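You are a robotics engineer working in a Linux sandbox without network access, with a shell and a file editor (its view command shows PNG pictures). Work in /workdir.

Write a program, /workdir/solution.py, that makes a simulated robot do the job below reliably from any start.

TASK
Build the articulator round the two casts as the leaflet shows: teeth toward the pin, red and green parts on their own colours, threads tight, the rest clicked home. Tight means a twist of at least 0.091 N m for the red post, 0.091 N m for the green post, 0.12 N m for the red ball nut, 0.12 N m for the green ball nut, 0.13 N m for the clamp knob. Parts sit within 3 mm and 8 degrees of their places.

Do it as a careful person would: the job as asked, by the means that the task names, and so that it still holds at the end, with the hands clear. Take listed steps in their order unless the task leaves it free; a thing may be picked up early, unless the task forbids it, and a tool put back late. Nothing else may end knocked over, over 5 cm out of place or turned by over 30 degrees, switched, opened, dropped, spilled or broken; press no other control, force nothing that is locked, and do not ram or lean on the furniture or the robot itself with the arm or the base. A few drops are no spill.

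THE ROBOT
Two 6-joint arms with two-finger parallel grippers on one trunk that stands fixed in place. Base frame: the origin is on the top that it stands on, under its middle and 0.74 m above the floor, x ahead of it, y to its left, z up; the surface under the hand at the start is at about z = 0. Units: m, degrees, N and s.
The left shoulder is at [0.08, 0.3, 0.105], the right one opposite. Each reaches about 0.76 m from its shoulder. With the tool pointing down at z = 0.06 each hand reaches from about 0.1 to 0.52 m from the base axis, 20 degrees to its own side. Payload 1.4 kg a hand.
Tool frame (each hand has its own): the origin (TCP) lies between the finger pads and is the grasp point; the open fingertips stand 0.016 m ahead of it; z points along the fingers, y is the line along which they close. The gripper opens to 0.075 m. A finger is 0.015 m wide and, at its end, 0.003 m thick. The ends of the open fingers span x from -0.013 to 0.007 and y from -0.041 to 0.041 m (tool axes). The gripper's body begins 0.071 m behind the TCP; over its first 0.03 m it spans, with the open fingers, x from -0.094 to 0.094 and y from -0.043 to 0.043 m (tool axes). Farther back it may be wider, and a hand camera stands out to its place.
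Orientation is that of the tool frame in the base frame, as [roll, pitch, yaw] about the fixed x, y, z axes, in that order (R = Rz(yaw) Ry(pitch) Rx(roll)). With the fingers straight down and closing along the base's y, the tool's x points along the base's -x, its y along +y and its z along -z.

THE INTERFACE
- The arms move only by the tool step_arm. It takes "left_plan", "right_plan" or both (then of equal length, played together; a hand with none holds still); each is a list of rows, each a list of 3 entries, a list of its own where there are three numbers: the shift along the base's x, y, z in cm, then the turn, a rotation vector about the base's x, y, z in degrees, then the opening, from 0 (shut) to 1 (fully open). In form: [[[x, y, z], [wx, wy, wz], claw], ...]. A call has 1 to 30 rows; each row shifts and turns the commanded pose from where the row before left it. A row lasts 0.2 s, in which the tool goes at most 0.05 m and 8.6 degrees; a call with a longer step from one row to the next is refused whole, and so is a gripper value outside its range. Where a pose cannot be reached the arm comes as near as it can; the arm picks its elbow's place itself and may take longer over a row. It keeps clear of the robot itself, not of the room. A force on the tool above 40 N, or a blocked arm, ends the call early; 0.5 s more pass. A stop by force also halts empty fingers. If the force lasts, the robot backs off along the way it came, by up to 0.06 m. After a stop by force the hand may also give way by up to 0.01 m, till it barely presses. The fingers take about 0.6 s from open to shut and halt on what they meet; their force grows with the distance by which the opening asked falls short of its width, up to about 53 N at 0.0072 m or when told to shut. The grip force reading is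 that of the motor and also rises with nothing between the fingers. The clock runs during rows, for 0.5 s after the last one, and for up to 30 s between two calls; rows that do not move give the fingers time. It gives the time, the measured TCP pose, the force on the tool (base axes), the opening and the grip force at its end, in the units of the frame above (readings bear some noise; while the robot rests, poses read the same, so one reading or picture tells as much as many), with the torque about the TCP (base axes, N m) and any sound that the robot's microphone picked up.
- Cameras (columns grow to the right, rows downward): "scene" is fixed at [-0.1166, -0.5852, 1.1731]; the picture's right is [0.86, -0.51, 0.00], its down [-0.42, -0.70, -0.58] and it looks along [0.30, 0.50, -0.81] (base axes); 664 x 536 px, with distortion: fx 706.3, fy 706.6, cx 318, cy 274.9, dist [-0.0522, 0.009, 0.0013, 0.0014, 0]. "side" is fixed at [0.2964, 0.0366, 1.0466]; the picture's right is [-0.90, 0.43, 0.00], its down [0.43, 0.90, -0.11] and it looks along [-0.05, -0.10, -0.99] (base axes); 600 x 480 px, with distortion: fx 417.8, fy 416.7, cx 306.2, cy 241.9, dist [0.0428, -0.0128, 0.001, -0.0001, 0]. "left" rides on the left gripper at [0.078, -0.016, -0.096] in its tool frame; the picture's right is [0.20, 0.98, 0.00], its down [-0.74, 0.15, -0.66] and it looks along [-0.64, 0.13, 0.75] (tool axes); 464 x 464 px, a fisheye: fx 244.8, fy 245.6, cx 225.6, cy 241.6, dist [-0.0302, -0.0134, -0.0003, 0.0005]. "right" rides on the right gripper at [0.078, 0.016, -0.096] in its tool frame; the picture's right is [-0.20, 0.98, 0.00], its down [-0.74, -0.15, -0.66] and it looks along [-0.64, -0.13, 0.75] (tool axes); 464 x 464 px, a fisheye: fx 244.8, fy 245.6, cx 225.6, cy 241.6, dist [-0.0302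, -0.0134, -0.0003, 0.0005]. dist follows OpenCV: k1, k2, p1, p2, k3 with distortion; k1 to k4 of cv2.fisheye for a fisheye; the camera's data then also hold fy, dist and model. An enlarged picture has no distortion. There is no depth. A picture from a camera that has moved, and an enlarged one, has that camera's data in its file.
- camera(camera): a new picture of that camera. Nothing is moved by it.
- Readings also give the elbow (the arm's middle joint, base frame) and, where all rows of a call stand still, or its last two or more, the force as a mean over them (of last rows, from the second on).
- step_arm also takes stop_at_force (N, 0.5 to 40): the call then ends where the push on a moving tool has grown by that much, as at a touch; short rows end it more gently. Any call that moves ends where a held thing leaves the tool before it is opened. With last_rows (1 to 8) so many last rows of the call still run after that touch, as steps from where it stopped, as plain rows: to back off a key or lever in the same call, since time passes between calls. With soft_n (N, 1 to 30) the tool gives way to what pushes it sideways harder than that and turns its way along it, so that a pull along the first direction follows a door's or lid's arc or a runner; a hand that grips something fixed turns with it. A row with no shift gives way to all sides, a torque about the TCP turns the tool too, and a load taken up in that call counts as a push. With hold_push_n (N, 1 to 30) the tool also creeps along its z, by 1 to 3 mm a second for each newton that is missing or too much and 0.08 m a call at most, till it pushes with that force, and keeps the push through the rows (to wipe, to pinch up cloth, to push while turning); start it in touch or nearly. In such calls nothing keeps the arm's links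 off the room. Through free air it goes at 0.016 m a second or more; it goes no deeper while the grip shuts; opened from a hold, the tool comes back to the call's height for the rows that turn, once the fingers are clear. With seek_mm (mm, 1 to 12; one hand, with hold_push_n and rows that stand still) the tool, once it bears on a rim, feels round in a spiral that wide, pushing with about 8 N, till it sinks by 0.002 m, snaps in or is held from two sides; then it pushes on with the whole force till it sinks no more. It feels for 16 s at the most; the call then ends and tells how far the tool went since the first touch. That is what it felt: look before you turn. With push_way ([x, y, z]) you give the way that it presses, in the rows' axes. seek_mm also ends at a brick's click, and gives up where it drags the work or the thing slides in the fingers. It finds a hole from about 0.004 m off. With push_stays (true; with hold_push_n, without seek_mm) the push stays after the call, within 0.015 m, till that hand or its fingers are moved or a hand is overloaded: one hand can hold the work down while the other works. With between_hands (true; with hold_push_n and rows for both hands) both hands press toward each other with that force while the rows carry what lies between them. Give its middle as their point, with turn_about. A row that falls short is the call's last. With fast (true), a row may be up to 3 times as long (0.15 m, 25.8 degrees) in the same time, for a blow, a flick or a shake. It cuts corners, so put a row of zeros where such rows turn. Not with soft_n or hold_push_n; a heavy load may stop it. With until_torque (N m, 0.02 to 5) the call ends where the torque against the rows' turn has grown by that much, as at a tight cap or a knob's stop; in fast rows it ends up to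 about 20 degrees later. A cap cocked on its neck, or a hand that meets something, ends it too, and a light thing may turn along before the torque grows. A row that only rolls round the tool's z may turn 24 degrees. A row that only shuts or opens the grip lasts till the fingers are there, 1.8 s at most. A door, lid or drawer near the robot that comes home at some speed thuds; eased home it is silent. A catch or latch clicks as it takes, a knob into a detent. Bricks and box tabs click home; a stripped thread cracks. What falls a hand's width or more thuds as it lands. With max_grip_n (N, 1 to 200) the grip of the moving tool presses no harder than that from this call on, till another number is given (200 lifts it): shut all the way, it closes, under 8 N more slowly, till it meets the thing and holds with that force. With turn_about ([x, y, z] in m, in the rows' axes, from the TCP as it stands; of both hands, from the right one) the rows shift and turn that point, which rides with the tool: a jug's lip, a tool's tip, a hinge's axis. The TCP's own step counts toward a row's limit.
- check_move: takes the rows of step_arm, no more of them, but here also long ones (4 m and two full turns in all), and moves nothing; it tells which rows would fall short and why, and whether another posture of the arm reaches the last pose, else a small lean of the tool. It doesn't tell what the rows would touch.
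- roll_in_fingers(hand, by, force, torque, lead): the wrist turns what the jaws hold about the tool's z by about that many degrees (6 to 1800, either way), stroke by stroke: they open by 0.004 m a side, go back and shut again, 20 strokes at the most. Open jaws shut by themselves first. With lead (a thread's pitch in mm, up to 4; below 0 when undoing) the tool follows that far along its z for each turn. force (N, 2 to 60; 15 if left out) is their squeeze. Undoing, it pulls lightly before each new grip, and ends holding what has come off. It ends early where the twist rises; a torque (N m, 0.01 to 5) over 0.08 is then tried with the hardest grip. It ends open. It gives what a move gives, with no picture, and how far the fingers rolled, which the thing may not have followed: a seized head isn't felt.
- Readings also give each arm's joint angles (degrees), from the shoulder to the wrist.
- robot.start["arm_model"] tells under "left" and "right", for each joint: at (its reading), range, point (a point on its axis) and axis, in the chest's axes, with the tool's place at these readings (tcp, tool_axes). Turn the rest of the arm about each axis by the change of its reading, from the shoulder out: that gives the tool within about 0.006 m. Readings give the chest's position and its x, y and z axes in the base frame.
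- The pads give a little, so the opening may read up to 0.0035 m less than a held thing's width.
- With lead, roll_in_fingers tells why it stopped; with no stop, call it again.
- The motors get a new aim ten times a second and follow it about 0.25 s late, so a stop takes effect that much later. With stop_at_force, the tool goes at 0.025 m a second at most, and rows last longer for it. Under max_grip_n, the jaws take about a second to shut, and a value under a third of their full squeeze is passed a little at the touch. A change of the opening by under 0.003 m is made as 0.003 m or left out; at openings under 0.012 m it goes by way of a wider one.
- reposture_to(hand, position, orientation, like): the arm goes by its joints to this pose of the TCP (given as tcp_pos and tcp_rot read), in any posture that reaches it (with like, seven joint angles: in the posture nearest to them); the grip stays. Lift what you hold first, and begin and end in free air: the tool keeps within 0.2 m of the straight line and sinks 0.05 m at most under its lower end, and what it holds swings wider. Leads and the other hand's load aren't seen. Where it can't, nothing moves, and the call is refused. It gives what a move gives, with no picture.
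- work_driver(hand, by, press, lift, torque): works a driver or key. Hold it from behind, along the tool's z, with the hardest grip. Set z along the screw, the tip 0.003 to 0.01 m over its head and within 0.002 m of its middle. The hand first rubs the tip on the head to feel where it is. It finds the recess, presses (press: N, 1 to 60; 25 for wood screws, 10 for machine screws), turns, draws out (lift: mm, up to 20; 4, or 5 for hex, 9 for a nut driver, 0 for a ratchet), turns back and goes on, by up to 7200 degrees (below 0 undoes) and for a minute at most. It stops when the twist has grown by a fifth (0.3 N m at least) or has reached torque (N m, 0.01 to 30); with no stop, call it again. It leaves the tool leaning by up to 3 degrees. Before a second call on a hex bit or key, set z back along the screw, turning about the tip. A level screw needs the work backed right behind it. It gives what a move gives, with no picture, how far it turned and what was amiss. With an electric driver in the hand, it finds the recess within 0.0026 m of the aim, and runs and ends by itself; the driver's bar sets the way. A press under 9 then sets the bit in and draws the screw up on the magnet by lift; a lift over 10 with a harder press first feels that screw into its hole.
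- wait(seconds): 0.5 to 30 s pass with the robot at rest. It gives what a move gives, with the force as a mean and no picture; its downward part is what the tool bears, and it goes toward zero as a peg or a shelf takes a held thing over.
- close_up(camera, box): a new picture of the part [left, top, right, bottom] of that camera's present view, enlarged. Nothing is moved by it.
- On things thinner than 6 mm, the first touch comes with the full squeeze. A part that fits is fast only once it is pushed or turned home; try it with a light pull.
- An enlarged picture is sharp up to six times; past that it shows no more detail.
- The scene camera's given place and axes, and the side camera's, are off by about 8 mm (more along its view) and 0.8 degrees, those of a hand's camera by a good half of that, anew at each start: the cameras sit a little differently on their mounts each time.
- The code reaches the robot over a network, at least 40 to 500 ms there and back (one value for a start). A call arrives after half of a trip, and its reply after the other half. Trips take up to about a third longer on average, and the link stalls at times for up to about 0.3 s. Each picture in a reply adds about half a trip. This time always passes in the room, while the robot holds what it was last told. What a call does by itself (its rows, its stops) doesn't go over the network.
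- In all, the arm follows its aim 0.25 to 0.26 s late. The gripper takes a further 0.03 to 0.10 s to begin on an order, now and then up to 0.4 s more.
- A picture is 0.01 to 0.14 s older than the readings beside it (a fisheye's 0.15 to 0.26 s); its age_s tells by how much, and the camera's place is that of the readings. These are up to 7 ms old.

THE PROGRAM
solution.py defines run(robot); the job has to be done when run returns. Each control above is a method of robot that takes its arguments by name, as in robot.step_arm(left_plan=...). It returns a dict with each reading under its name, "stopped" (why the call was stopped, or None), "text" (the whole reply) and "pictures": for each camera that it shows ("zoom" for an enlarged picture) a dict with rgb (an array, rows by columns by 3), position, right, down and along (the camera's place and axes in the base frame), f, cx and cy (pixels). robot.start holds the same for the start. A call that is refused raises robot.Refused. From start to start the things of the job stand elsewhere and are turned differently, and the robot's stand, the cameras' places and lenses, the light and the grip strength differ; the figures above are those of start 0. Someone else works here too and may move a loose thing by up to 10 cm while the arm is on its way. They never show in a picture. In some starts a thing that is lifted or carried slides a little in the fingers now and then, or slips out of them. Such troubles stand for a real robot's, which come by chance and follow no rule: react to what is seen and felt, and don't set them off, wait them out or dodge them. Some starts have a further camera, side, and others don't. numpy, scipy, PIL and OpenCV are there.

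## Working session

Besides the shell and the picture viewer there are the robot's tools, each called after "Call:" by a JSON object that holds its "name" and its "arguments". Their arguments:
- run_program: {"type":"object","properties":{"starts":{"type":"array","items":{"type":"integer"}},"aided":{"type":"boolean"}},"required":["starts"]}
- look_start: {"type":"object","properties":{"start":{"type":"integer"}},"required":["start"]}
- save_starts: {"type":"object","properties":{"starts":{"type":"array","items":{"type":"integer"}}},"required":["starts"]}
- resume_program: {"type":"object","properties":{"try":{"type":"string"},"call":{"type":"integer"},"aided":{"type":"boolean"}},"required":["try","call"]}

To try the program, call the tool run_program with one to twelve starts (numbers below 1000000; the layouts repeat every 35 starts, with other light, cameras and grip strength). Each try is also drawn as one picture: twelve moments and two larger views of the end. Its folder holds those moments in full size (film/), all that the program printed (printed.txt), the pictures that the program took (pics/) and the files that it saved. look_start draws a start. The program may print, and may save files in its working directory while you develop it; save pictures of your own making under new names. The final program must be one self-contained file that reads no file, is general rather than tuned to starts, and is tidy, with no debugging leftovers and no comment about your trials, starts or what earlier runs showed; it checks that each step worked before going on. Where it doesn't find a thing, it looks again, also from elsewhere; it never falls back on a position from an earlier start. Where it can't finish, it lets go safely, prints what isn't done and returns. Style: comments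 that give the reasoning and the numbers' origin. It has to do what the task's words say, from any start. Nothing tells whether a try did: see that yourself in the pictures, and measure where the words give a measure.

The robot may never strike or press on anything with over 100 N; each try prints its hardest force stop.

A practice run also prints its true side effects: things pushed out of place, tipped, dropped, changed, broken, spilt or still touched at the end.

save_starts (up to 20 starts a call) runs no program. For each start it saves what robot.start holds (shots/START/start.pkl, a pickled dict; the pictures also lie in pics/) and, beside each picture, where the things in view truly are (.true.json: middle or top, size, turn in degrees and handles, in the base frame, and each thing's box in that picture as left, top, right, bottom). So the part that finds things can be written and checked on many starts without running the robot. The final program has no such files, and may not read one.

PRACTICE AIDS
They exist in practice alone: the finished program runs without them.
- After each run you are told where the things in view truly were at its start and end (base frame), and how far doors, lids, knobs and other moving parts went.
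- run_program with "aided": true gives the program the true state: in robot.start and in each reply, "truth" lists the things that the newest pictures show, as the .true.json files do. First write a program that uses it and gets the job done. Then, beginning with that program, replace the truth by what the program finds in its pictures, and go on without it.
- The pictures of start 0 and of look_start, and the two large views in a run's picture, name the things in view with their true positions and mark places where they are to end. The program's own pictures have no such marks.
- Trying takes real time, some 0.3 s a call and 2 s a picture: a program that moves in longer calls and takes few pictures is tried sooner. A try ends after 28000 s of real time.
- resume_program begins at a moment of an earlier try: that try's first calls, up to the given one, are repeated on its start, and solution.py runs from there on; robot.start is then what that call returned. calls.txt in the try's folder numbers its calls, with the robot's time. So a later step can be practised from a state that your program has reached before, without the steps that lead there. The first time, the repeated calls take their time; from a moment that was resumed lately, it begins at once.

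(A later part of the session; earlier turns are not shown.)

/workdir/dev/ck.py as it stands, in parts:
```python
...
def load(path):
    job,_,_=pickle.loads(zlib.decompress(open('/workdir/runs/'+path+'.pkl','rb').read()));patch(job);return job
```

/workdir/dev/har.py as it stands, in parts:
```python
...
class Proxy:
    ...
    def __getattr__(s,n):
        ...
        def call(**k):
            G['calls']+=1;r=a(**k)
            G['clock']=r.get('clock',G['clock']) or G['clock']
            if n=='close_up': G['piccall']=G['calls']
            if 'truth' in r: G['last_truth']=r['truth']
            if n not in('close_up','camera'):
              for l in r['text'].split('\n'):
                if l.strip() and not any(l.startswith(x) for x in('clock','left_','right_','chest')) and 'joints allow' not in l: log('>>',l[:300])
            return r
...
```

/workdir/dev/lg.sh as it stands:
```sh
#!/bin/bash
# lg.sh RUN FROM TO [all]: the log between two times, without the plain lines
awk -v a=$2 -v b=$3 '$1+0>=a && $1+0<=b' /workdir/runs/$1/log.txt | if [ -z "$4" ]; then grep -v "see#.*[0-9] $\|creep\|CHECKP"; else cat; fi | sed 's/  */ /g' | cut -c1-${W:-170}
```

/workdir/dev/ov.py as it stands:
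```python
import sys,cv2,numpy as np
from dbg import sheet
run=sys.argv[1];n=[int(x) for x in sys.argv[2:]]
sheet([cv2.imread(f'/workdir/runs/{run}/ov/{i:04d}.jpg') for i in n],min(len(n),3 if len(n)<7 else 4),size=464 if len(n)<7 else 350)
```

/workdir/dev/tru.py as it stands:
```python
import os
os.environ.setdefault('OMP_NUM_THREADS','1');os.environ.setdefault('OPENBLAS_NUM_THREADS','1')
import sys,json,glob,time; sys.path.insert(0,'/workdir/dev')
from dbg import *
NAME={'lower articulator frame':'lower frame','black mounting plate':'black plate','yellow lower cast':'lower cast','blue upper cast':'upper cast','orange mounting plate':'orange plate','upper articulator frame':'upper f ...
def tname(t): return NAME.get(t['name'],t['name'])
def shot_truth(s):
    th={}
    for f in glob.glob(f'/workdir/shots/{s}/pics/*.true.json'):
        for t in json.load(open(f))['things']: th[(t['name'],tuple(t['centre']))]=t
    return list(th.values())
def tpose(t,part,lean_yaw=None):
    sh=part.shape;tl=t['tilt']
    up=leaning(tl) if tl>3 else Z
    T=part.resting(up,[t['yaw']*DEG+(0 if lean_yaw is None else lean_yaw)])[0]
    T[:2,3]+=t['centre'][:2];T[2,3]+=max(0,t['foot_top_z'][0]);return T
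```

```bash
cd /workdir; sed -i "s/and 'joints allow' not in l/and 'joints allow' not in l and 'stops so far' not in l/" dev/har.py; cat dev/leaf.py | head -30; ls tmp | head -50
```

```text
import cv2, json, numpy as np, glob
# leaflet corners in run003 zoom 1
j=json.load(open('runs/003_start0/pics/001_zoom.json'))
c=np.array([[240,8],[549,297],[322,565],[70,250]],float)
def norm(j,p): return (p-[j['cx'],j['cy']])/j['f']
n=norm(j,c)
W,H=2000,1500
Hm=cv2.getPerspectiveTransform(np.float32([[0,0],[W,0],[W,H],[0,H]]),np.float32(n))
acc=np.zeros((H,W,3));wt=np.zeros((H,W,1))
for f in sorted(glob.glob('runs/004_start0/pics/*_zoom.png'))[:15]:
    j=json.load(open(f[:-3]+'json')); im=cv2.imread(f)
    K=np.array([[j['f'],0,j['cx']],[0,j['f'],j['cy']],[0,0,1]])
    w=cv2.warpPerspective(im,K@Hm,(W,H),flags=cv2.INTER_CUBIC|cv2.WARP_INVERSE_MAP)
    m=cv2.warpPerspective(np.ones(im.shape[:2],np.float32),K@Hm,(W,H),flags=cv2.WARP_INVERSE_MAP)>0.999
    acc+=w*m[...,None];wt+=m[...,None]
out=(acc/np.maximum(wt,1)).astype(np.uint8)
cv2.imwrite('tmp/leaf.png',out)
cv2.imwrite('tmp/leaf1.png',out[100:1000,:1200]);cv2.imwrite('tmp/leaf2.png',out[100:1000,1100:]);cv2.imwrite('tmp/leaf3.png',out[950:,:1600])
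fs=sorted(glob.glob('runs/004_start0/pics/*_zoom.png'))[15:]
ims=[cv2.imread(f)[68:468,132:532] for f in fs]
cv2.imwrite('tmp/parts.png',np.vstack([np.hstack(ims[i*3:i*3+3]) for i in range(3)]))
a.txt
b.txt
bench0.pkl
bench13.pkl
bench20.pkl
bench22.pkl
bench23.pkl
bench27.pkl
bench3.pkl
bench31.pkl
bench6.pkl
bench8.pkl
cal1.pkl
cal2.pkl
ds.pkl
ds.txt
h13.png
h22.png
h23.png
h27.png
h3.png
h31.png
h6.png
h8.png
leaf.png
leaf1.png
leaf2.png
leaf3.png
m.png
m2.png
parts.png
sc.txt
sc0.png
sc1.png
sc2.png
survey0.pkl
survey13.pkl
survey20.pkl
survey22.pkl
survey23.pkl
survey27.pkl
survey3.pkl
survey31.pkl
survey6.pkl
survey8.pkl
```

View /workdir/tmp/leaf.png

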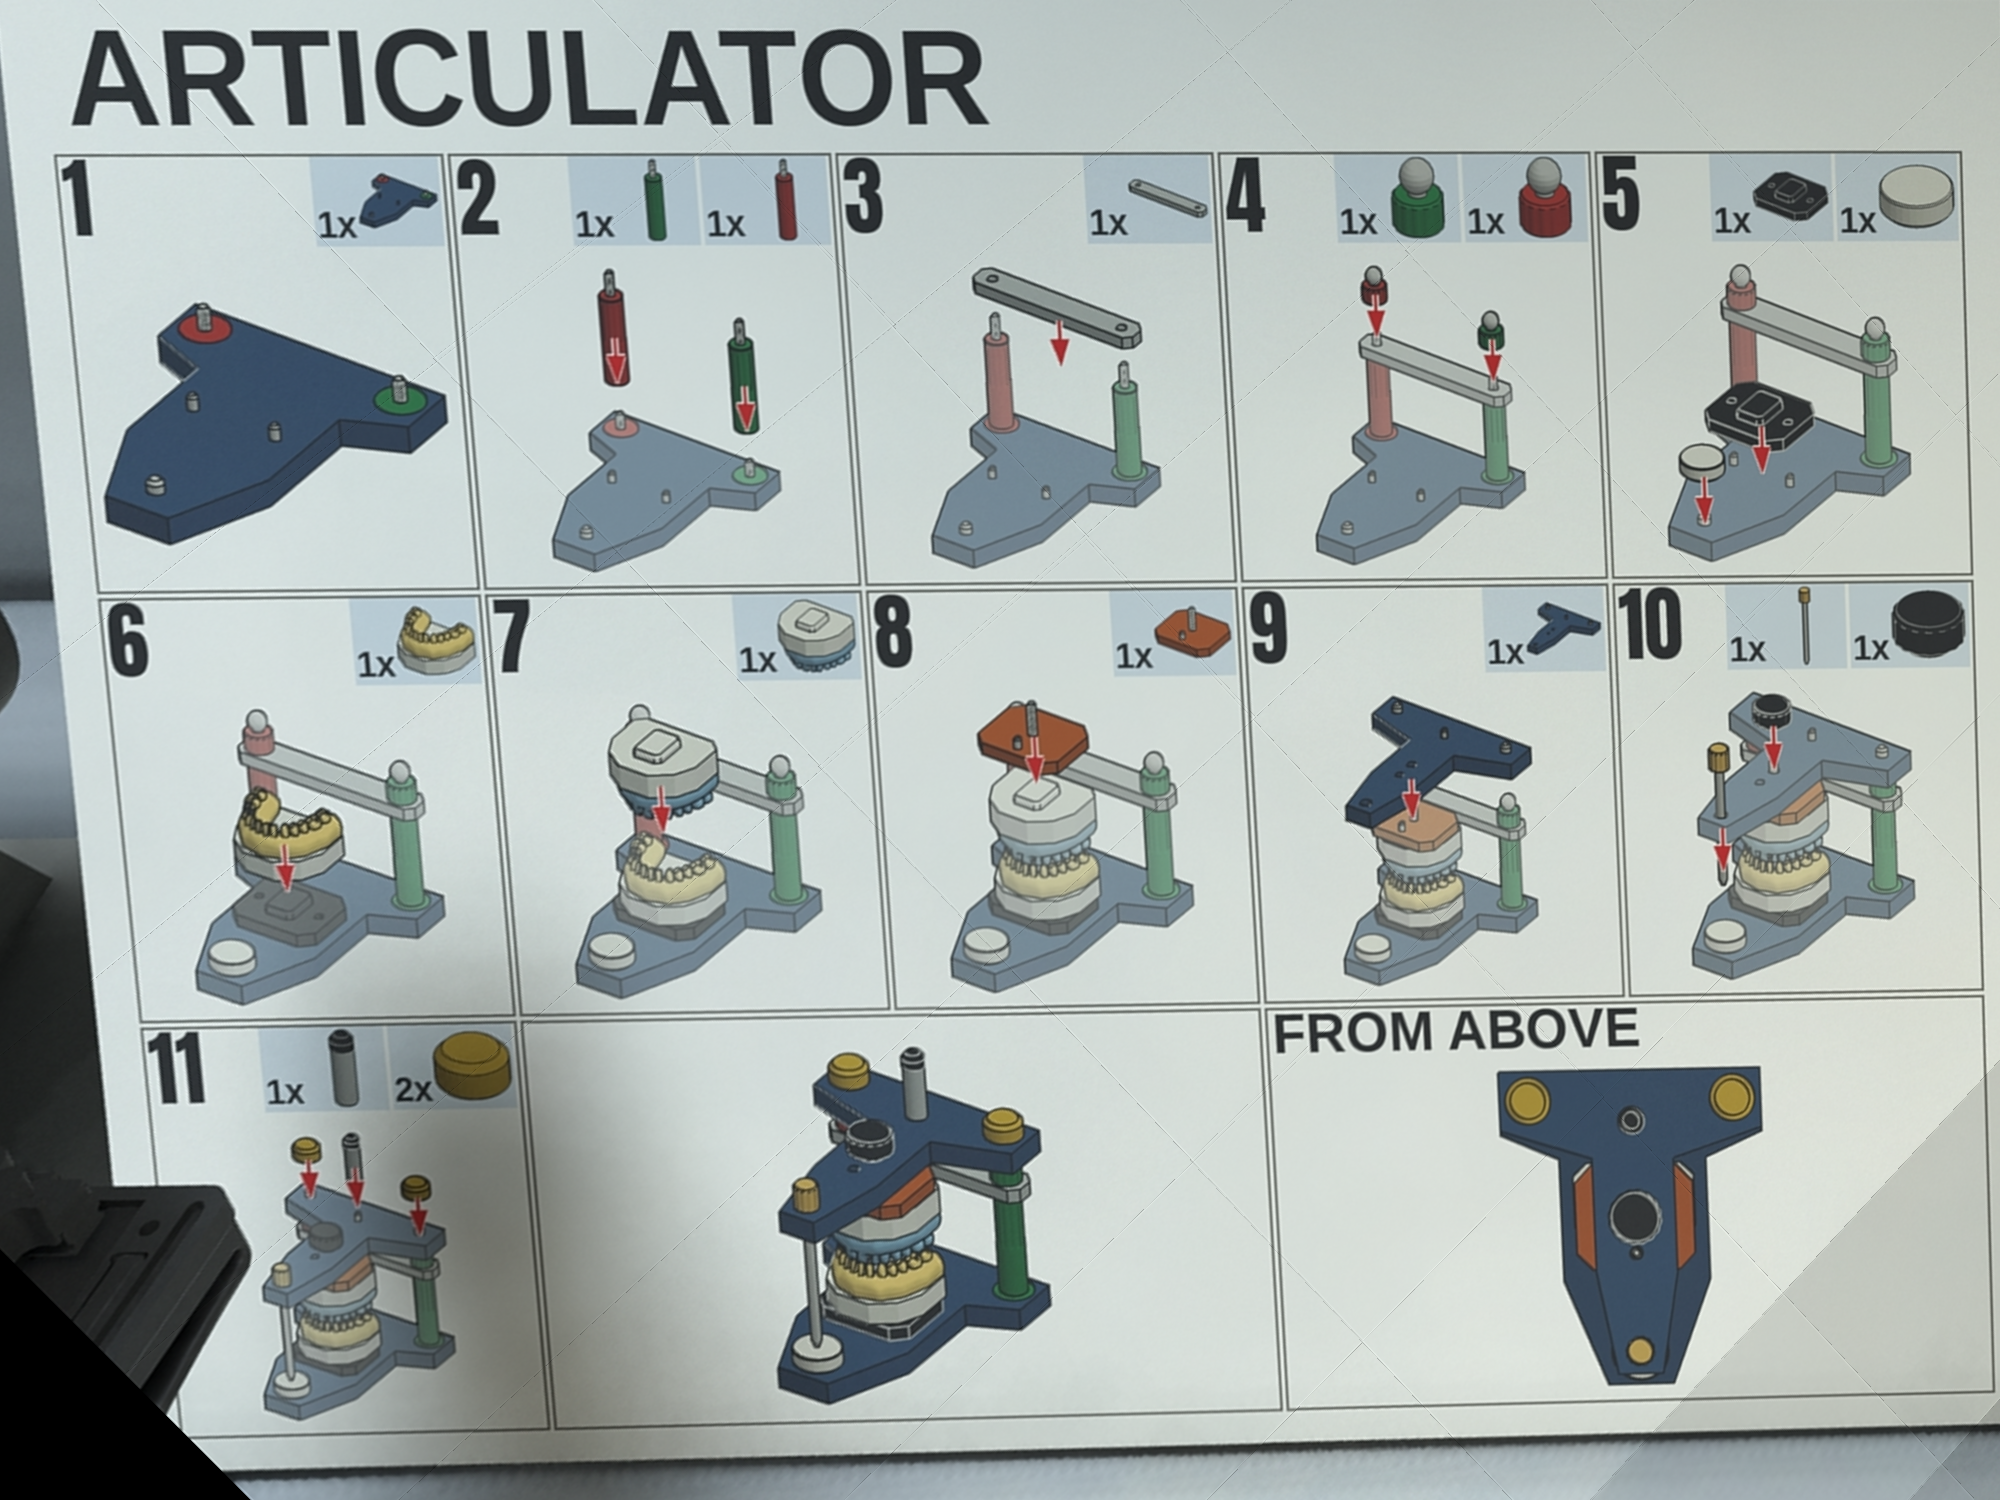

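```bash
cd /workdir; W=130 dev/lg.sh 028_start8 164 275 all | grep -v "creep\|stops so"| tail -n +2 | awk '!/admit/' | head -70; echo; W=150 dev/lg.sh 028_start3 205 260 all | grep -v "creep\|stops so\|admit" | head -40
```

```text
 164.7 CHECKPOINT 06 call 159 cpu 31
 164.7 ===== black plate
 164.7 plan black plate left final=True tilt 1>0 take[-0.0 0.0 1.6] q[-74 -13 141 52 1 -61]>[-32 11 114 55 0 -33] 0.2s
 171.9 travel = left p[67.7 128.2 53.0] F[2.8 0.4 3.1] Mz-0.08 w68.0
 171.9 see#1 le black plate 0.67 su1.0 d[-0.7 -1.5 0.0] 0.7 
 171.9 pick black plate
 174.2 see#2 le black plate 0.62 su0.4 d[-0.0 -0.2 0.2] 0.2 
 178.9 see#3 le black plate 0.62 su1.3 d[1.3 0.6 0.3] 0.3 
 178.9 close_in = J2 1.35 rest [-0.2 0.4 0.1] tilt 0.6 p[68.6 122.3 21.4] F[-1.3 1.2 0.8] Mz-0.04 w68.0
 186.3 grasp = p[68.0 122.8 18.7] F[-0.4 2.4 1.4] Mz-0.05 w57.1
 188.3 see#4 le black plate 0.77 su0.5 d[-0.4 -1.6 0.5] 0.6 
 188.3 mate black plate
 191.6 travel = left p[275.5 136.2 62.2] F[-5.8 2.3 -2.8] Mz0.09 w57.1
 191.6 see#5 le black plate 0.71 su0.1 d[-0.0 -0.1 -0.1] 0.1 
 191.6 see#6 le lower frame 0.79 su0.5 d[-1.6 0.9 0.7] 0.1 
 202.6 see#7 ri lower frame 0.48 su0.8 d[2.5 -4.0 0.2] 0.6 
 202.6 witnesses = ['right', 'left'] eye [-188.1 -200.0 31.0] q[ 82 -15 148 -15 4 -1]
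 202.6 see#8 ri lower frame 0.50 su0.2 d[0.1 0.3 0.1] 0.2 
 202.6 see#9 ri black plate 0.73 su0.6 d[-0.7 -0.1 0.1] 0.7 
 202.6 see#10 le lower frame 0.85 su0.6 d[0.3 -0.3 0.6] 0.2 
 202.6 see#11 le black plate 0.65 su0.3 d[-0.2 0.2 -0.2] 0.1 
 202.6 see_seat = [2 2] h 18.3 off [-2.7 0.6] sd [0.2 0.1 0.1] tilt 0.2
 205.3 see#12 ri lower frame 0.45 su1.0 d[1.3 1.5 0.1] 0.1 
 205.3 see#13 ri black plate 0.60 su0.5 d[0.8 -0.9 1.1] 0.4 
 205.3 see#14 le lower frame 0.85 su1.0 d[-1.6 -0.8 -0.2] 0.3 
 205.3 see#15 le black plate 0.61 su0.6 d[0.1 0.5 -0.4] 0.2 
 205.3 see_seat = [2 2] h 11.1 off [-0.5 -0.5] sd [0.2 0.1 0.1] tilt 0.2
 210.8 see#16 ri lower frame 0.39 su2.2 d[3.0 3.3 0.2] 0.2 
 210.8 see#17 ri black plate 0.60 su0.4 d[-0.2 0.2 0.8] 0.4 
 210.8 see#18 le lower frame 0.14 su0.9 d[-0.9 -1.3 -0.6] 0.2 REJ
 210.8 see#19 le black plate 0.59 su0.8 d[-0.2 -0.2 -0.2] 0.3 
 210.8 see_seat = [2 1] h 11.7 off [-2.2 -6.1] sd [0.5 0.5 0.1] tilt 0.7
 213.1 see#20 ri lower frame 0.37 su1.7 d[2.4 1.0 0.1] 0.1 
 213.1 see#21 ri black plate 0.55 su0.5 d[0.7 -0.6 0.9] 0.4 
 213.1 see#22 le lower frame 0.20 su1.0 d[1.0 -1.2 0.0] 0.3 REJ
 213.1 see#23 le black plate 0.57 su0.6 d[-0.6 0.5 -0.6] 0.3 
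 213.1 see_seat = [2 1] h 9.3 off [-3.5 -2.8] sd [0.7 0.7 0.2] tilt 0.5
 217.2 see#24 ri lower frame 0.33 su1.7 d[2.4 1.9 0.1] 0.2 REJ
 217.2 see#25 ri black plate 0.63 su0.6 d[-0.1 0.2 1.2] 0.2 
 217.2 see#26 le lower frame 0.82 su2.4 d[-5.7 -6.3 0.2] 0.2 
 217.2 see#27 le black plate 0.57 su0.6 d[-0.5 0.1 -0.3] 0.3 
 217.2 see_seat = [2 1] h 13.5 off [7.5 3.6] sd [0.2 0.1 0.1] tilt 1.9
 219.5 see#28 ri lower frame 0.27 su3.5 d[4.4 5.6 0.1] 0.8 REJ
 219.5 see#29 ri black plate 0.53 su0.4 d[0.4 -0.1 0.7] 0.5 
 219.5 see#30 le lower frame 0.89 su1.5 d[-2.8 -2.2 0.4] 0.1 
 219.5 see#31 le black plate 0.59 su0.8 d[-0.4 0.2 -0.3] 0.4 
 219.5 see_seat = [2 1] h 10.3 off [0.9 0.8] sd [0.2 0.1 0.1] tilt 0.7
 219.5 close_in = J2 0.77 rest [0.1 -1.4 0.0] tilt 0.4 p[277.6 136.4 40.8] F[0.1 1.8 1.0] Mz-0.06 w57.1
 222.8 sink = p[278.4 136.7 38.9] F[-2.9 3.3 10.8] Mz0.03 w57.1
 222.8 see#32 ri lower frame 0.27 su1.1 d[-0.3 1.7 0.0] 0.7 REJ
 222.8 see#33 ri black plate 0.54 su1.1 d[-0.1 0.2 2.2] 0.4 
 222.8 see#34 le lower frame 0.90 su0.2 d[-0.1 0.3 0.1] 0.1 
 222.8 see#35 le black plate 0.42 su0.7 d[-0.8 -0.3 -0.3] 0.4 
 222.8 see_seat = [2 1] h 10.7 off [0.4 0.7] sd [0.2 0.1 0.2] tilt 1.5
 225.2 see#36 le black plate 0.60 su0.9 d[1.1 0.2 -1.8] 0.6 
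 226.9 see#37 ri lower frame 0.24 su1.8 d[1.1 3.0 0.1] 0.7 REJ
 226.9 see#38 ri black plate 0.57 su0.8 d[-0.2 0.1 0.7] 0.9 
 226.9 see#39 le lower frame 0.88 su0.8 d[-0.4 -0.1 0.7] 0.2 
 226.9 see#40 le black plate 0.40 su0.8 d[-0.6 0.1 -0.3] 0.4 
 226.9 see_seat = [2 1] h 12.9 off [1.2 -0.3] sd [0.2 0.1 0.1] tilt 1.0
 229.9 see#41 ri lower frame 0.23 su2.2 d[1.5 3.7 0.0] 0.5 REJ
 229.9 see#42 ri black plate 0.56 su0.4 d[0.4 -0.3 0.7] 0.5 
 229.9 see#43 le lower frame 0.89 su0.4 d[-0.1 0.5 0.3] 0.1 
 229.9 see#44 le black plate 0.38 su0.9 d[-0.7 0.3 -0.4] 0.4 
 229.9 see_seat = [2 1] h 12.9 off [0.9 -0.4] sd [0.2 0.1 0.1] tilt 1.0
 232.9 see#45 ri lower frame 0.22 su2.3 d[1.7 3.8 0.0] 0.8 REJ
 232.9 see#46 ri black plate 0.55 su0.4 d[0.2 -0.3 0.3] 0.4 
 232.9 see#47 le lower frame 0.89 su0.4 d[0.1 0.6 0.3] 0.2 
 232.9 see#48 le black plate 0.37 su1.0 d[-0.5 0.4 -0.4] 0.5 
 232.9 see_seat = [2 1] h 13.1 off [0.8 -0.5] sd [0.2 0.1 0.2] tilt 1.0

 205.0 SURVEY off [2.8 3.6 -1.2] rack 0.71; lower frame 0.59; upper frame 0.78; cross bar 0.72; lower cast 0.52; upper cast 0.70; orange plate 0.59; b
 205.0 CHECKPOINT 06 call 151 cpu 66
 205.0 ===== black plate
 205.0 plan black plate right final=True tilt 1>0 take[0.0 0.0 1.6] q[44 28 94 59 0 23]>[ 7 9 116 55 0 6] 0.2s
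 212.8 travel = right p[289.3 -50.7 52.8] F[-6.8 -6.9 -1.6] Mz0.07 w68.1
 212.8 see#1 ri black plate 0.78 su0.3 d[-0.5 0.9 -0.5] 0.3 
 212.8 pick black plate
 215.2 see#2 ri black plate 0.76 su0.2 d[0.0 -0.1 0.0] 0.1 
 217.8 see#3 ri black plate 0.77 su0.5 d[0.9 -0.1 0.3] 0.1 
 217.8 close_in = J2 0.60 rest [0.1 0.4 -0.0] tilt 0.2 p[292.4 -51.5 21.5] F[-0.5 0.4 -1.0] Mz0.01 w68.1
 225.6 grasp = p[291.9 -52.0 18.7] F[-2.7 -3.6 0.4] Mz0.02 w57.0
 227.6 see#4 ri black plate 0.71 su0.3 d[0.2 -0.1 -0.1] 0.8 
 227.6 mate black plate
 230.8 travel = right p[309.8 -266.5 62.7] F[6.5 1.9 1.3] Mz-0.08 w57.0
 230.8 see#5 ri black plate 0.70 su0.4 d[0.1 0.0 -0.2] 0.3 
 230.8 see#6 ri lower frame 0.86 su0.7 d[-1.5 -1.7 1.5] 0.6 
 243.0 see#7 le lower frame 0.43 su0.7 d[-3.5 -4.9 5.6] 1.1 
 243.0 witnesses = ['left', 'right'] eye [22.5 229.5 18.8] q[-56 25 103 9 38 56]
 243.0 see#8 le lower frame 0.43 su0.5 d[0.4 -0.1 0.2] 0.5 
 243.0 see#9 le black plate 0.68 su0.7 d[-1.3 -0.1 -0.9] 0.9 
 243.0 see#10 ri lower frame 0.84 su1.7 d[0.6 3.0 0.8] 1.1 
 243.0 see#11 ri black plate 0.66 su1.0 d[0.1 -0.2 0.0] 0.3 
 243.0 see_seat = [2 2] h 16.4 off [-1.6 -2.8] sd [0.1 0.1 0.1] tilt 0.6
 246.0 see#12 le lower frame 0.41 su1.2 d[0.0 -2.0 0.1] 0.1 
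 246.0 see#13 le black plate 0.74 su0.7 d[0.6 -0.3 1.3] 0.2 
 246.0 see#14 ri lower frame 0.88 su1.7 d[-0.4 3.2 0.1] 0.2 
 246.0 see#15 ri black plate 0.59 su0.7 d[-0.2 -0.2 -0.3] 0.2 
 246.0 see_seat = [2 2] h 11.0 off [0.7 -2.3] sd [0.1 0.1 0.1] tilt 0.3
 250.4 see#16 le lower frame 0.37 su2.6 d[0.3 -4.9 0.1] 0.2 
 250.4 see#17 le black plate 0.71 su0.4 d[0.3 0.1 0.6] 0.2 
 250.4 see#18 ri lower frame 0.15 su0.2 d[0.1 -0.3 0.1] 0.1 REJ
 250.4 see#19 ri black plate 0.59 su0.8 d[-0.5 0.1 -0.3] 0.2 
 250.4 see_seat = [2 1] h 11.6 off [1.5 5.1] sd [0.2 0.6 0.1] tilt 0.6
 254.8 see#20 le lower frame 0.31 su2.8 d[-0.1 -4.7 0.1] 0.4 REJ
 254.8 see#21 le black plate 0.73 su0.5 d[1.0 0.1 0.9] 0.2 
 254.8 see#22 ri lower frame 0.85 su2.1 d[0.4 4.6 0.4] 0.3 
 254.8 see#23 ri black plate 0.60 su2.2 d[-1.2 -0.2 -0.5] 0.3 
 254.8 see_seat = [2 1] h 12.1 off [0.6 -4.3] sd [0.2 0.1 0.1] tilt 0.9
```

```bash
cd /workdir/dev; python3 ov.py 028_start8 7 12 16 18 20 28 && cp ../tmp/m.png ../tmp/m2.png; python3 ov.py 028_start3 7 12 16 18 20 21
```

```text
(no output)
```

View /workdir/tmp/m2.png

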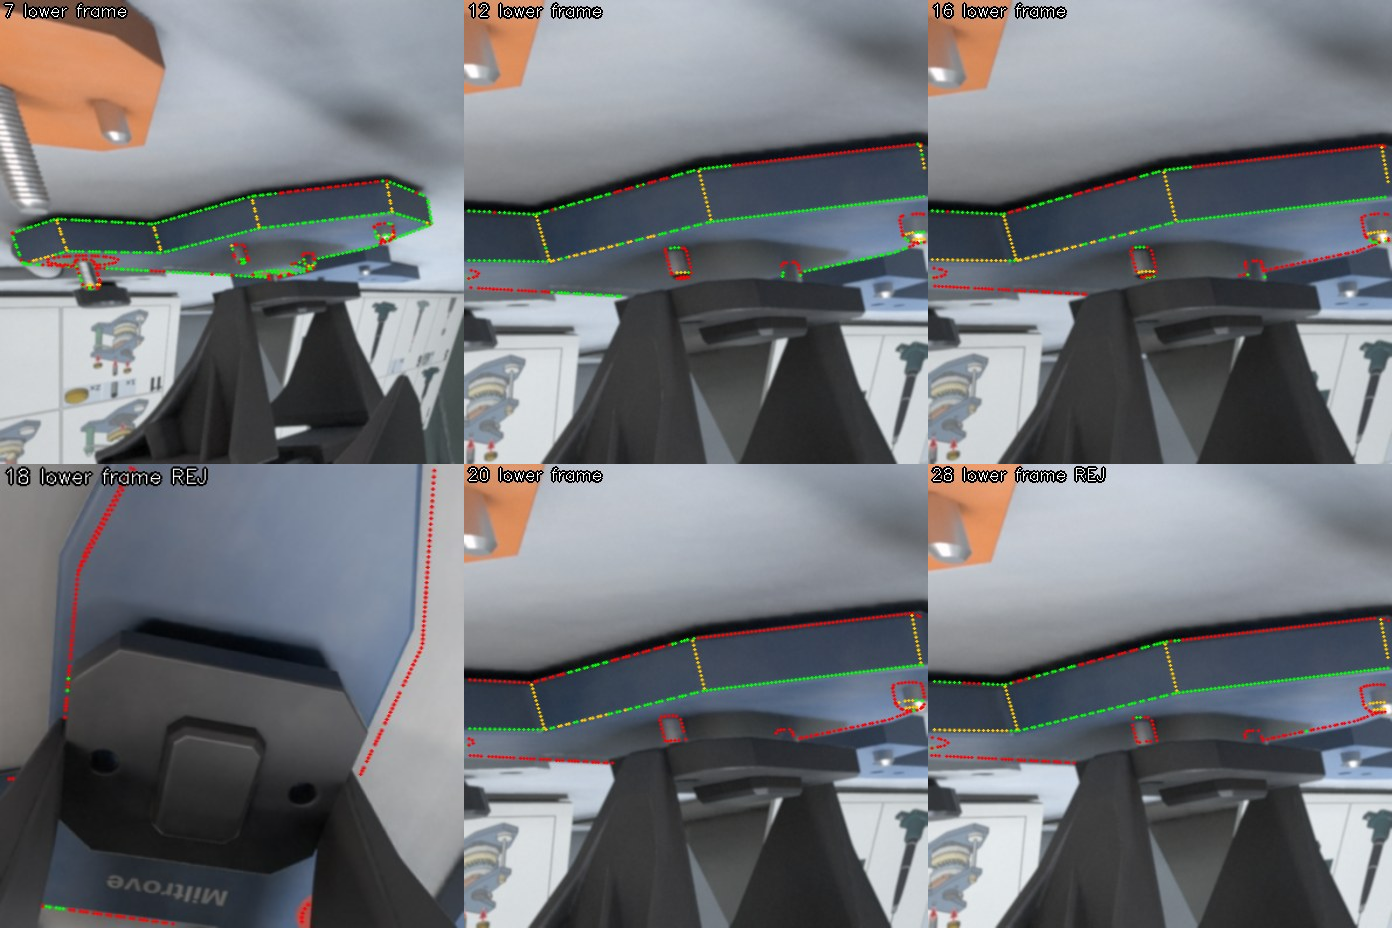

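View /workdir/tmp/m.png

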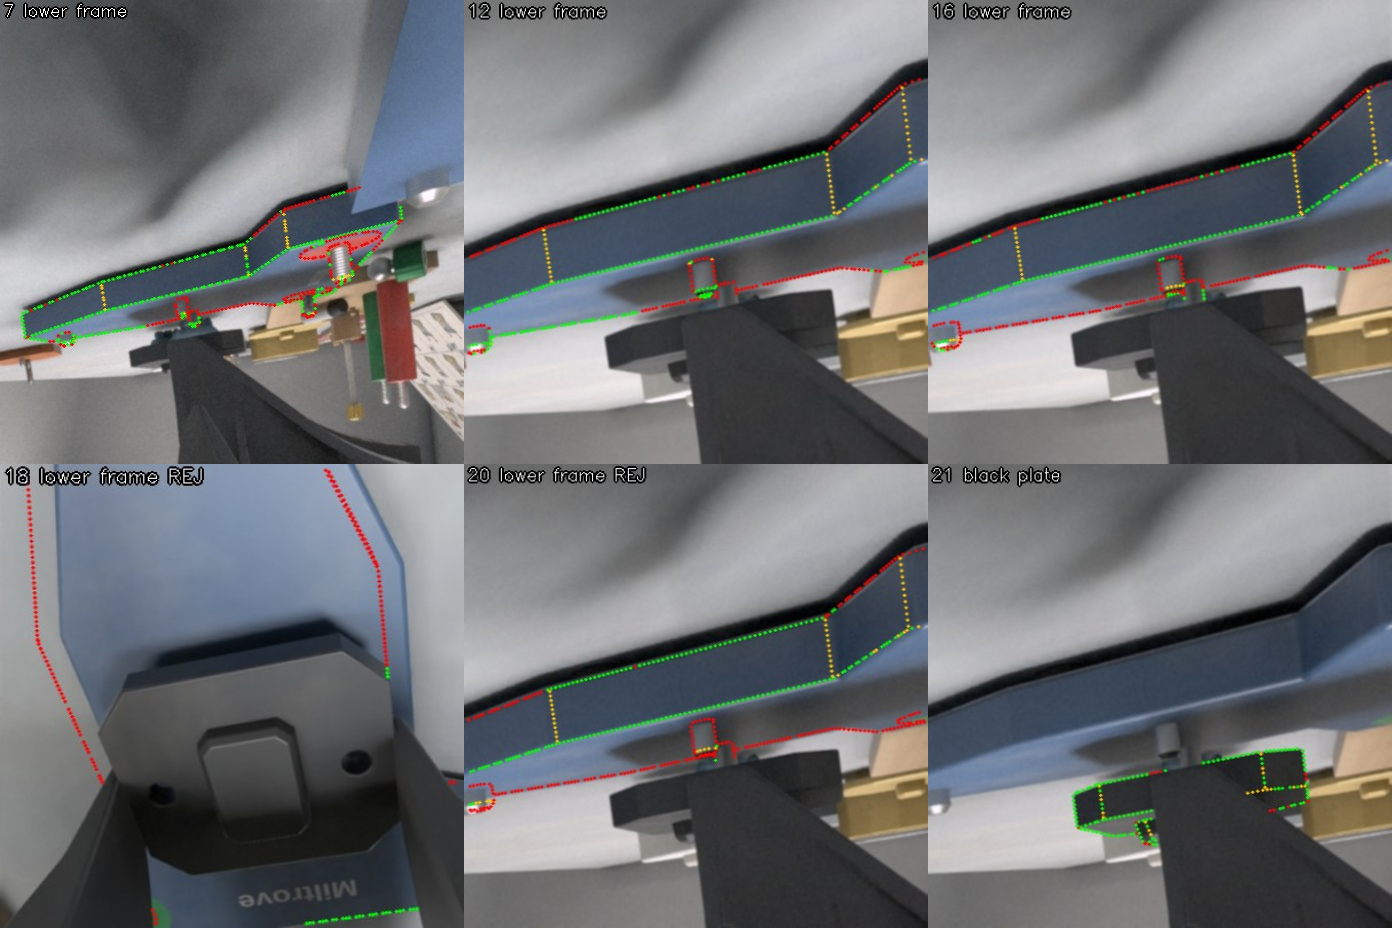

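```bash
cd /workdir/runs; python3 - <<'E'
import pickle,json,numpy as np
np.set_printoptions(precision=1,suppress=True,linewidth=200)
def obs(run):
    f=open(run+'/obs.pkl','rb');o=[]
    while True:
        try:o.append(pickle.load(f))
        except EOFError: return o
for run,cam in(('028_start3','left'),('028_start8','right')):
    last=None
    for n,call,name,neu,T,grp,B,*_ in obs(run)[6:50]:
        if name==cam and grp[0][0]=='lower frame':
            j=json.load(open(f'{run}/pics/{call:03d}_zoom.json'))
            print(n,call,np.array(j['position'])*1000,np.array(j['along'])*57.3,'belief',T[:3,3]*1000,T[:3,2]*57.3,'frame',grp[0][1][:3,3]*1000)
    print()
E
```

```text
Traceback (most recent call last):
  File "<stdin>", line 12, in <module>
FileNotFoundError: [Errno 2] No such file or directory: '028_start3/pics/173_zoom.json'
```

```bash
cd /workdir/runs; ls 028_start3/pics | sed -n '150,200p' | grep png | tr '\n' ' '; ls 028_start3/pics | wc -l; sed -n '170,176p' 028_start3/calls.txt | cut -c1-150; ls 028_start3/pics | head -20 | tr '\n' ' '
```

```text
097_left.png 100_zoom.png 101_left.png 103_zoom.png 104_left.png 107_zoom.png 108_left.png 110_zoom.png 111_left.png 114_zoom.png 115_left.png 118_zoom.png 119_left.png 121_zoom.png 122_left.png 126_zoom.png 127_right.png 129_zoom.png 130_right.png 133_zoom.png 134_right.png 136_zoom.png 137_right.png 140_zoom.png 141_right.png 143_zoom.png 612
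170 233.1 s step_arm
171 241.2 s step_arm
172 243.0 s step_arm
173 243.3 s close_up
174 243.8 s close_up
175 244.4 s close_up
176 246.0 s step_arm
000_left.json 000_left.png 000_right.json 000_right.png 000_scene.json 000_scene.png 000_side.json 000_side.png 001_zoom.json 001_zoom.png 004_zoom.json 004_zoom.png 007_side.json 007_side.png 008_zoom.json 008_zoom.png 009_zoom.json 009_zoom.png 010_zoom.json 010_zoom.png 
```

```bash
cd /workdir/runs; ls 028_start3/pics | grep png | cut -c1-3 | tr '\n' ' ' | cut -c 380-1300
```

```text
 136 137 140 141 143 144 147 148 150 151 154 155 157 158 160 161 164 165 167 168 170 171 174 175 177 178 180 182 186 194 197 198 203 204 205 207 208 212 213 217 218 224 225 229 230 232 233 236 238 239 242 243 245 246 248 250 251 258 259 265 266 269 270 274 275 277 278 280 282 283 286 287 291 292 294 295 297 299 300 306 307 312 313 319 320 323 324 327 328 330 332 333 339 340 346 347 354 355 358 359 361 362 364 366 367 374 375 381 382 388 389 396 397 399 400 402 403 411 412 416 417 418 420 421 428 429 431 432 434 435 439 440 442 443 445 447 448 451 452 456 457 463 464 470 471 473 474 476 478 479 485 486 489 490 494 495 497 498 500 501 503 505 506 509 510 513 515 518 519 521 522 524 526 527 530 531 534 535 538 539 543 544 547 548 550 552 553 558 559 563 564 567 568 571 572 574 575 577 579 580 587 588 594 595 601 602 608 609 611 612 614 
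```

```bash
cd /workdir/dev; cat > ob.py <<'E'
import pickle,json,glob,numpy as np
def obs(run):
    run='/workdir/runs/'+run;f=open(run+'/obs.pkl','rb');o=[]
    calls=[int(l.split()[0]) for l in open(run+'/calls.txt') if 'close_up' in l]
    pics=sorted(glob.glob(run+'/pics/*_zoom.png'),key=lambda p:int(p.split('/')[-1].split('_')[0]))
    m=dict(zip(calls[::-1],pics[::-1]))
    while True:
        try:x=pickle.load(f)
        except EOFError: return o
        o.append(dict(zip('n call cam neutral T group before others focal centre blockers'.split(),x),pic=m.get(x[1])))
E
python3 - <<'E'
from ob import *
np.set_printoptions(precision=1,suppress=True,linewidth=200)
for run,cam in(('028_start3','left'),('028_start8','right')):
    for o in obs(run)[6:45]:
        if o['cam']==cam and o['group'][0][0]=='lower frame':
            j=json.load(open(o['pic'][:-3]+'json'));T=o['T']
            print(o['n'],round(j['f']-o['focal']),np.array(j['position'])*1000,np.array(j['along'])*57.3,'belief',T[:3,3]*1000,T[:3,2]*57.3,'frame',o['group'][0][1][:3,3]*1000)
    print()
E
```

```text
7 0 [325.1 -46.8  55.6] [-21.6 -52.7   6. ] belief [327.3 -40.2  50.2] [-21.3 -53.    4.7] frame [ 304.2 -269.5   -2.2]
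8 23 [325.1 -46.8  55.5] [-21.6 -52.7   6. ] belief [327.2 -40.4  50.2] [-21.3 -53.    4.6] frame [ 304.6 -269.8   -2.2]
12 26 [325.  -46.7  55.1] [-21.6 -52.7   6. ] belief [328.9 -37.5  49.8] [-21.4 -52.9   4.7] frame [ 305.9 -267.6   -2.1]
16 30 [324.7 -46.6  54.7] [-21.7 -52.7   6. ] belief [327.3 -35.9  50.3] [-21.2 -53.    4.5] frame [ 305.5 -270.2   -2. ]
20 23 [324.7 -46.5  53.9] [-21.7 -52.7   5.9] belief [327.2 -36.2  50.4] [-21.2 -53.1   4.5] frame [ 305.4 -275.1   -2. ]
24 25 [324.5 -46.3  53.2] [-21.7 -52.7   5.9] belief [326.7 -35.5  50.4] [-21.2 -53.1   4.5] frame [ 306.3 -265.9   -2. ]
28 23 [324.3 -46.1  52.7] [-21.7 -52.7   5.8] belief [326.3 -34.9  50.4] [-21.1 -53.1   4.5] frame [ 306.6 -267.3   -2. ]
32 17 [323.9 -45.9  52.2] [-21.8 -52.7   5.8] belief [326.  -34.8  50.5] [-21.1 -53.1   4.5] frame [ 306.4 -267.2   -2. ]
37 21 [323.7 -45.8  51.7] [-21.8 -52.7   5.8] belief [325.7 -34.5  50.5] [-21.1 -53.1   4.5] frame [ 306.7 -268.9   -2. ]
41 21 [323.6 -45.8  51.5] [-21.8 -52.7   5.8] belief [325.3 -34.5  50.5] [-21.1 -53.1   4.5] frame [ 307.7 -268.9   -2. ]
45 21 [323.4 -45.7  51.2] [-21.8 -52.7   5.7] belief [325.3 -34.8  50.5] [-21.2 -53.1   4.5] frame [ 309.3 -268.1   -2. ]

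7 0 [ 89.6 -48.7  66.2] [19.4 51.7 15.3] belief [ 82.3 -64.   64.2] [17.3 53.1 13. ] frame [272.1 135.2  -1.2]
8 0 [ 89.6 -48.7  66.2] [19.4 51.7 15.3] belief [ 82.3 -64.   64.2] [17.3 53.1 13. ] frame [272.3 135.5  -1.2]
12 0 [ 89.4 -48.9  65.9] [19.4 51.7 15.2] belief [ 82.5 -63.9  64.1] [17.3 53.1 12.9] frame [273.7 136.8  -1.2]
16 0 [ 88.9 -49.4  65.1] [19.3 51.8 15.1] belief [ 82.3 -63.7  64.3] [17.3 53.1 12.9] frame [276.3 140.2  -1.2]
20 0 [ 88.8 -49.5  64.8] [19.3 51.8 15.1] belief [ 82.4 -63.5  64.4] [17.3 53.1 12.8] frame [278.8 141.1  -1.2]
24 0 [ 88.9 -49.9  64.4] [19.3 51.8 15. ] belief [ 82.4 -63.3  64.5] [17.3 53.1 12.8] frame [281.2 143.2  -1.2]
28 0 [ 88.8 -50.1  64.2] [19.2 51.9 15. ] belief [ 82.  -63.6  64.7] [17.3 53.1 12.7] frame [279.9 142.8  -1.2]
32 0 [ 88.7 -50.3  63.9] [19.2 51.9 14.9] belief [ 81.8 -63.7  64.6] [17.3 53.1 12.8] frame [273.2 137.5  -1.2]
37 0 [ 88.6 -50.3  63.6] [19.2 51.9 14.9] belief [ 81.7 -63.6  64.6] [17.2 53.1 12.8] frame [274.6 139.   -1.2]
41 0 [ 88.5 -50.5  63.3] [19.2 51.9 14.8] belief [ 81.6 -63.7  64.7] [17.2 53.1 12.7] frame [274.7 139.7  -1.2]
45 0 [ 88.4 -50.6  63.1] [19.2 51.9 14.8] belief [ 81.5 -63.6  64.7] [17.2 53.1 12.7] frame [275.3 139.9  -1.2]
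```

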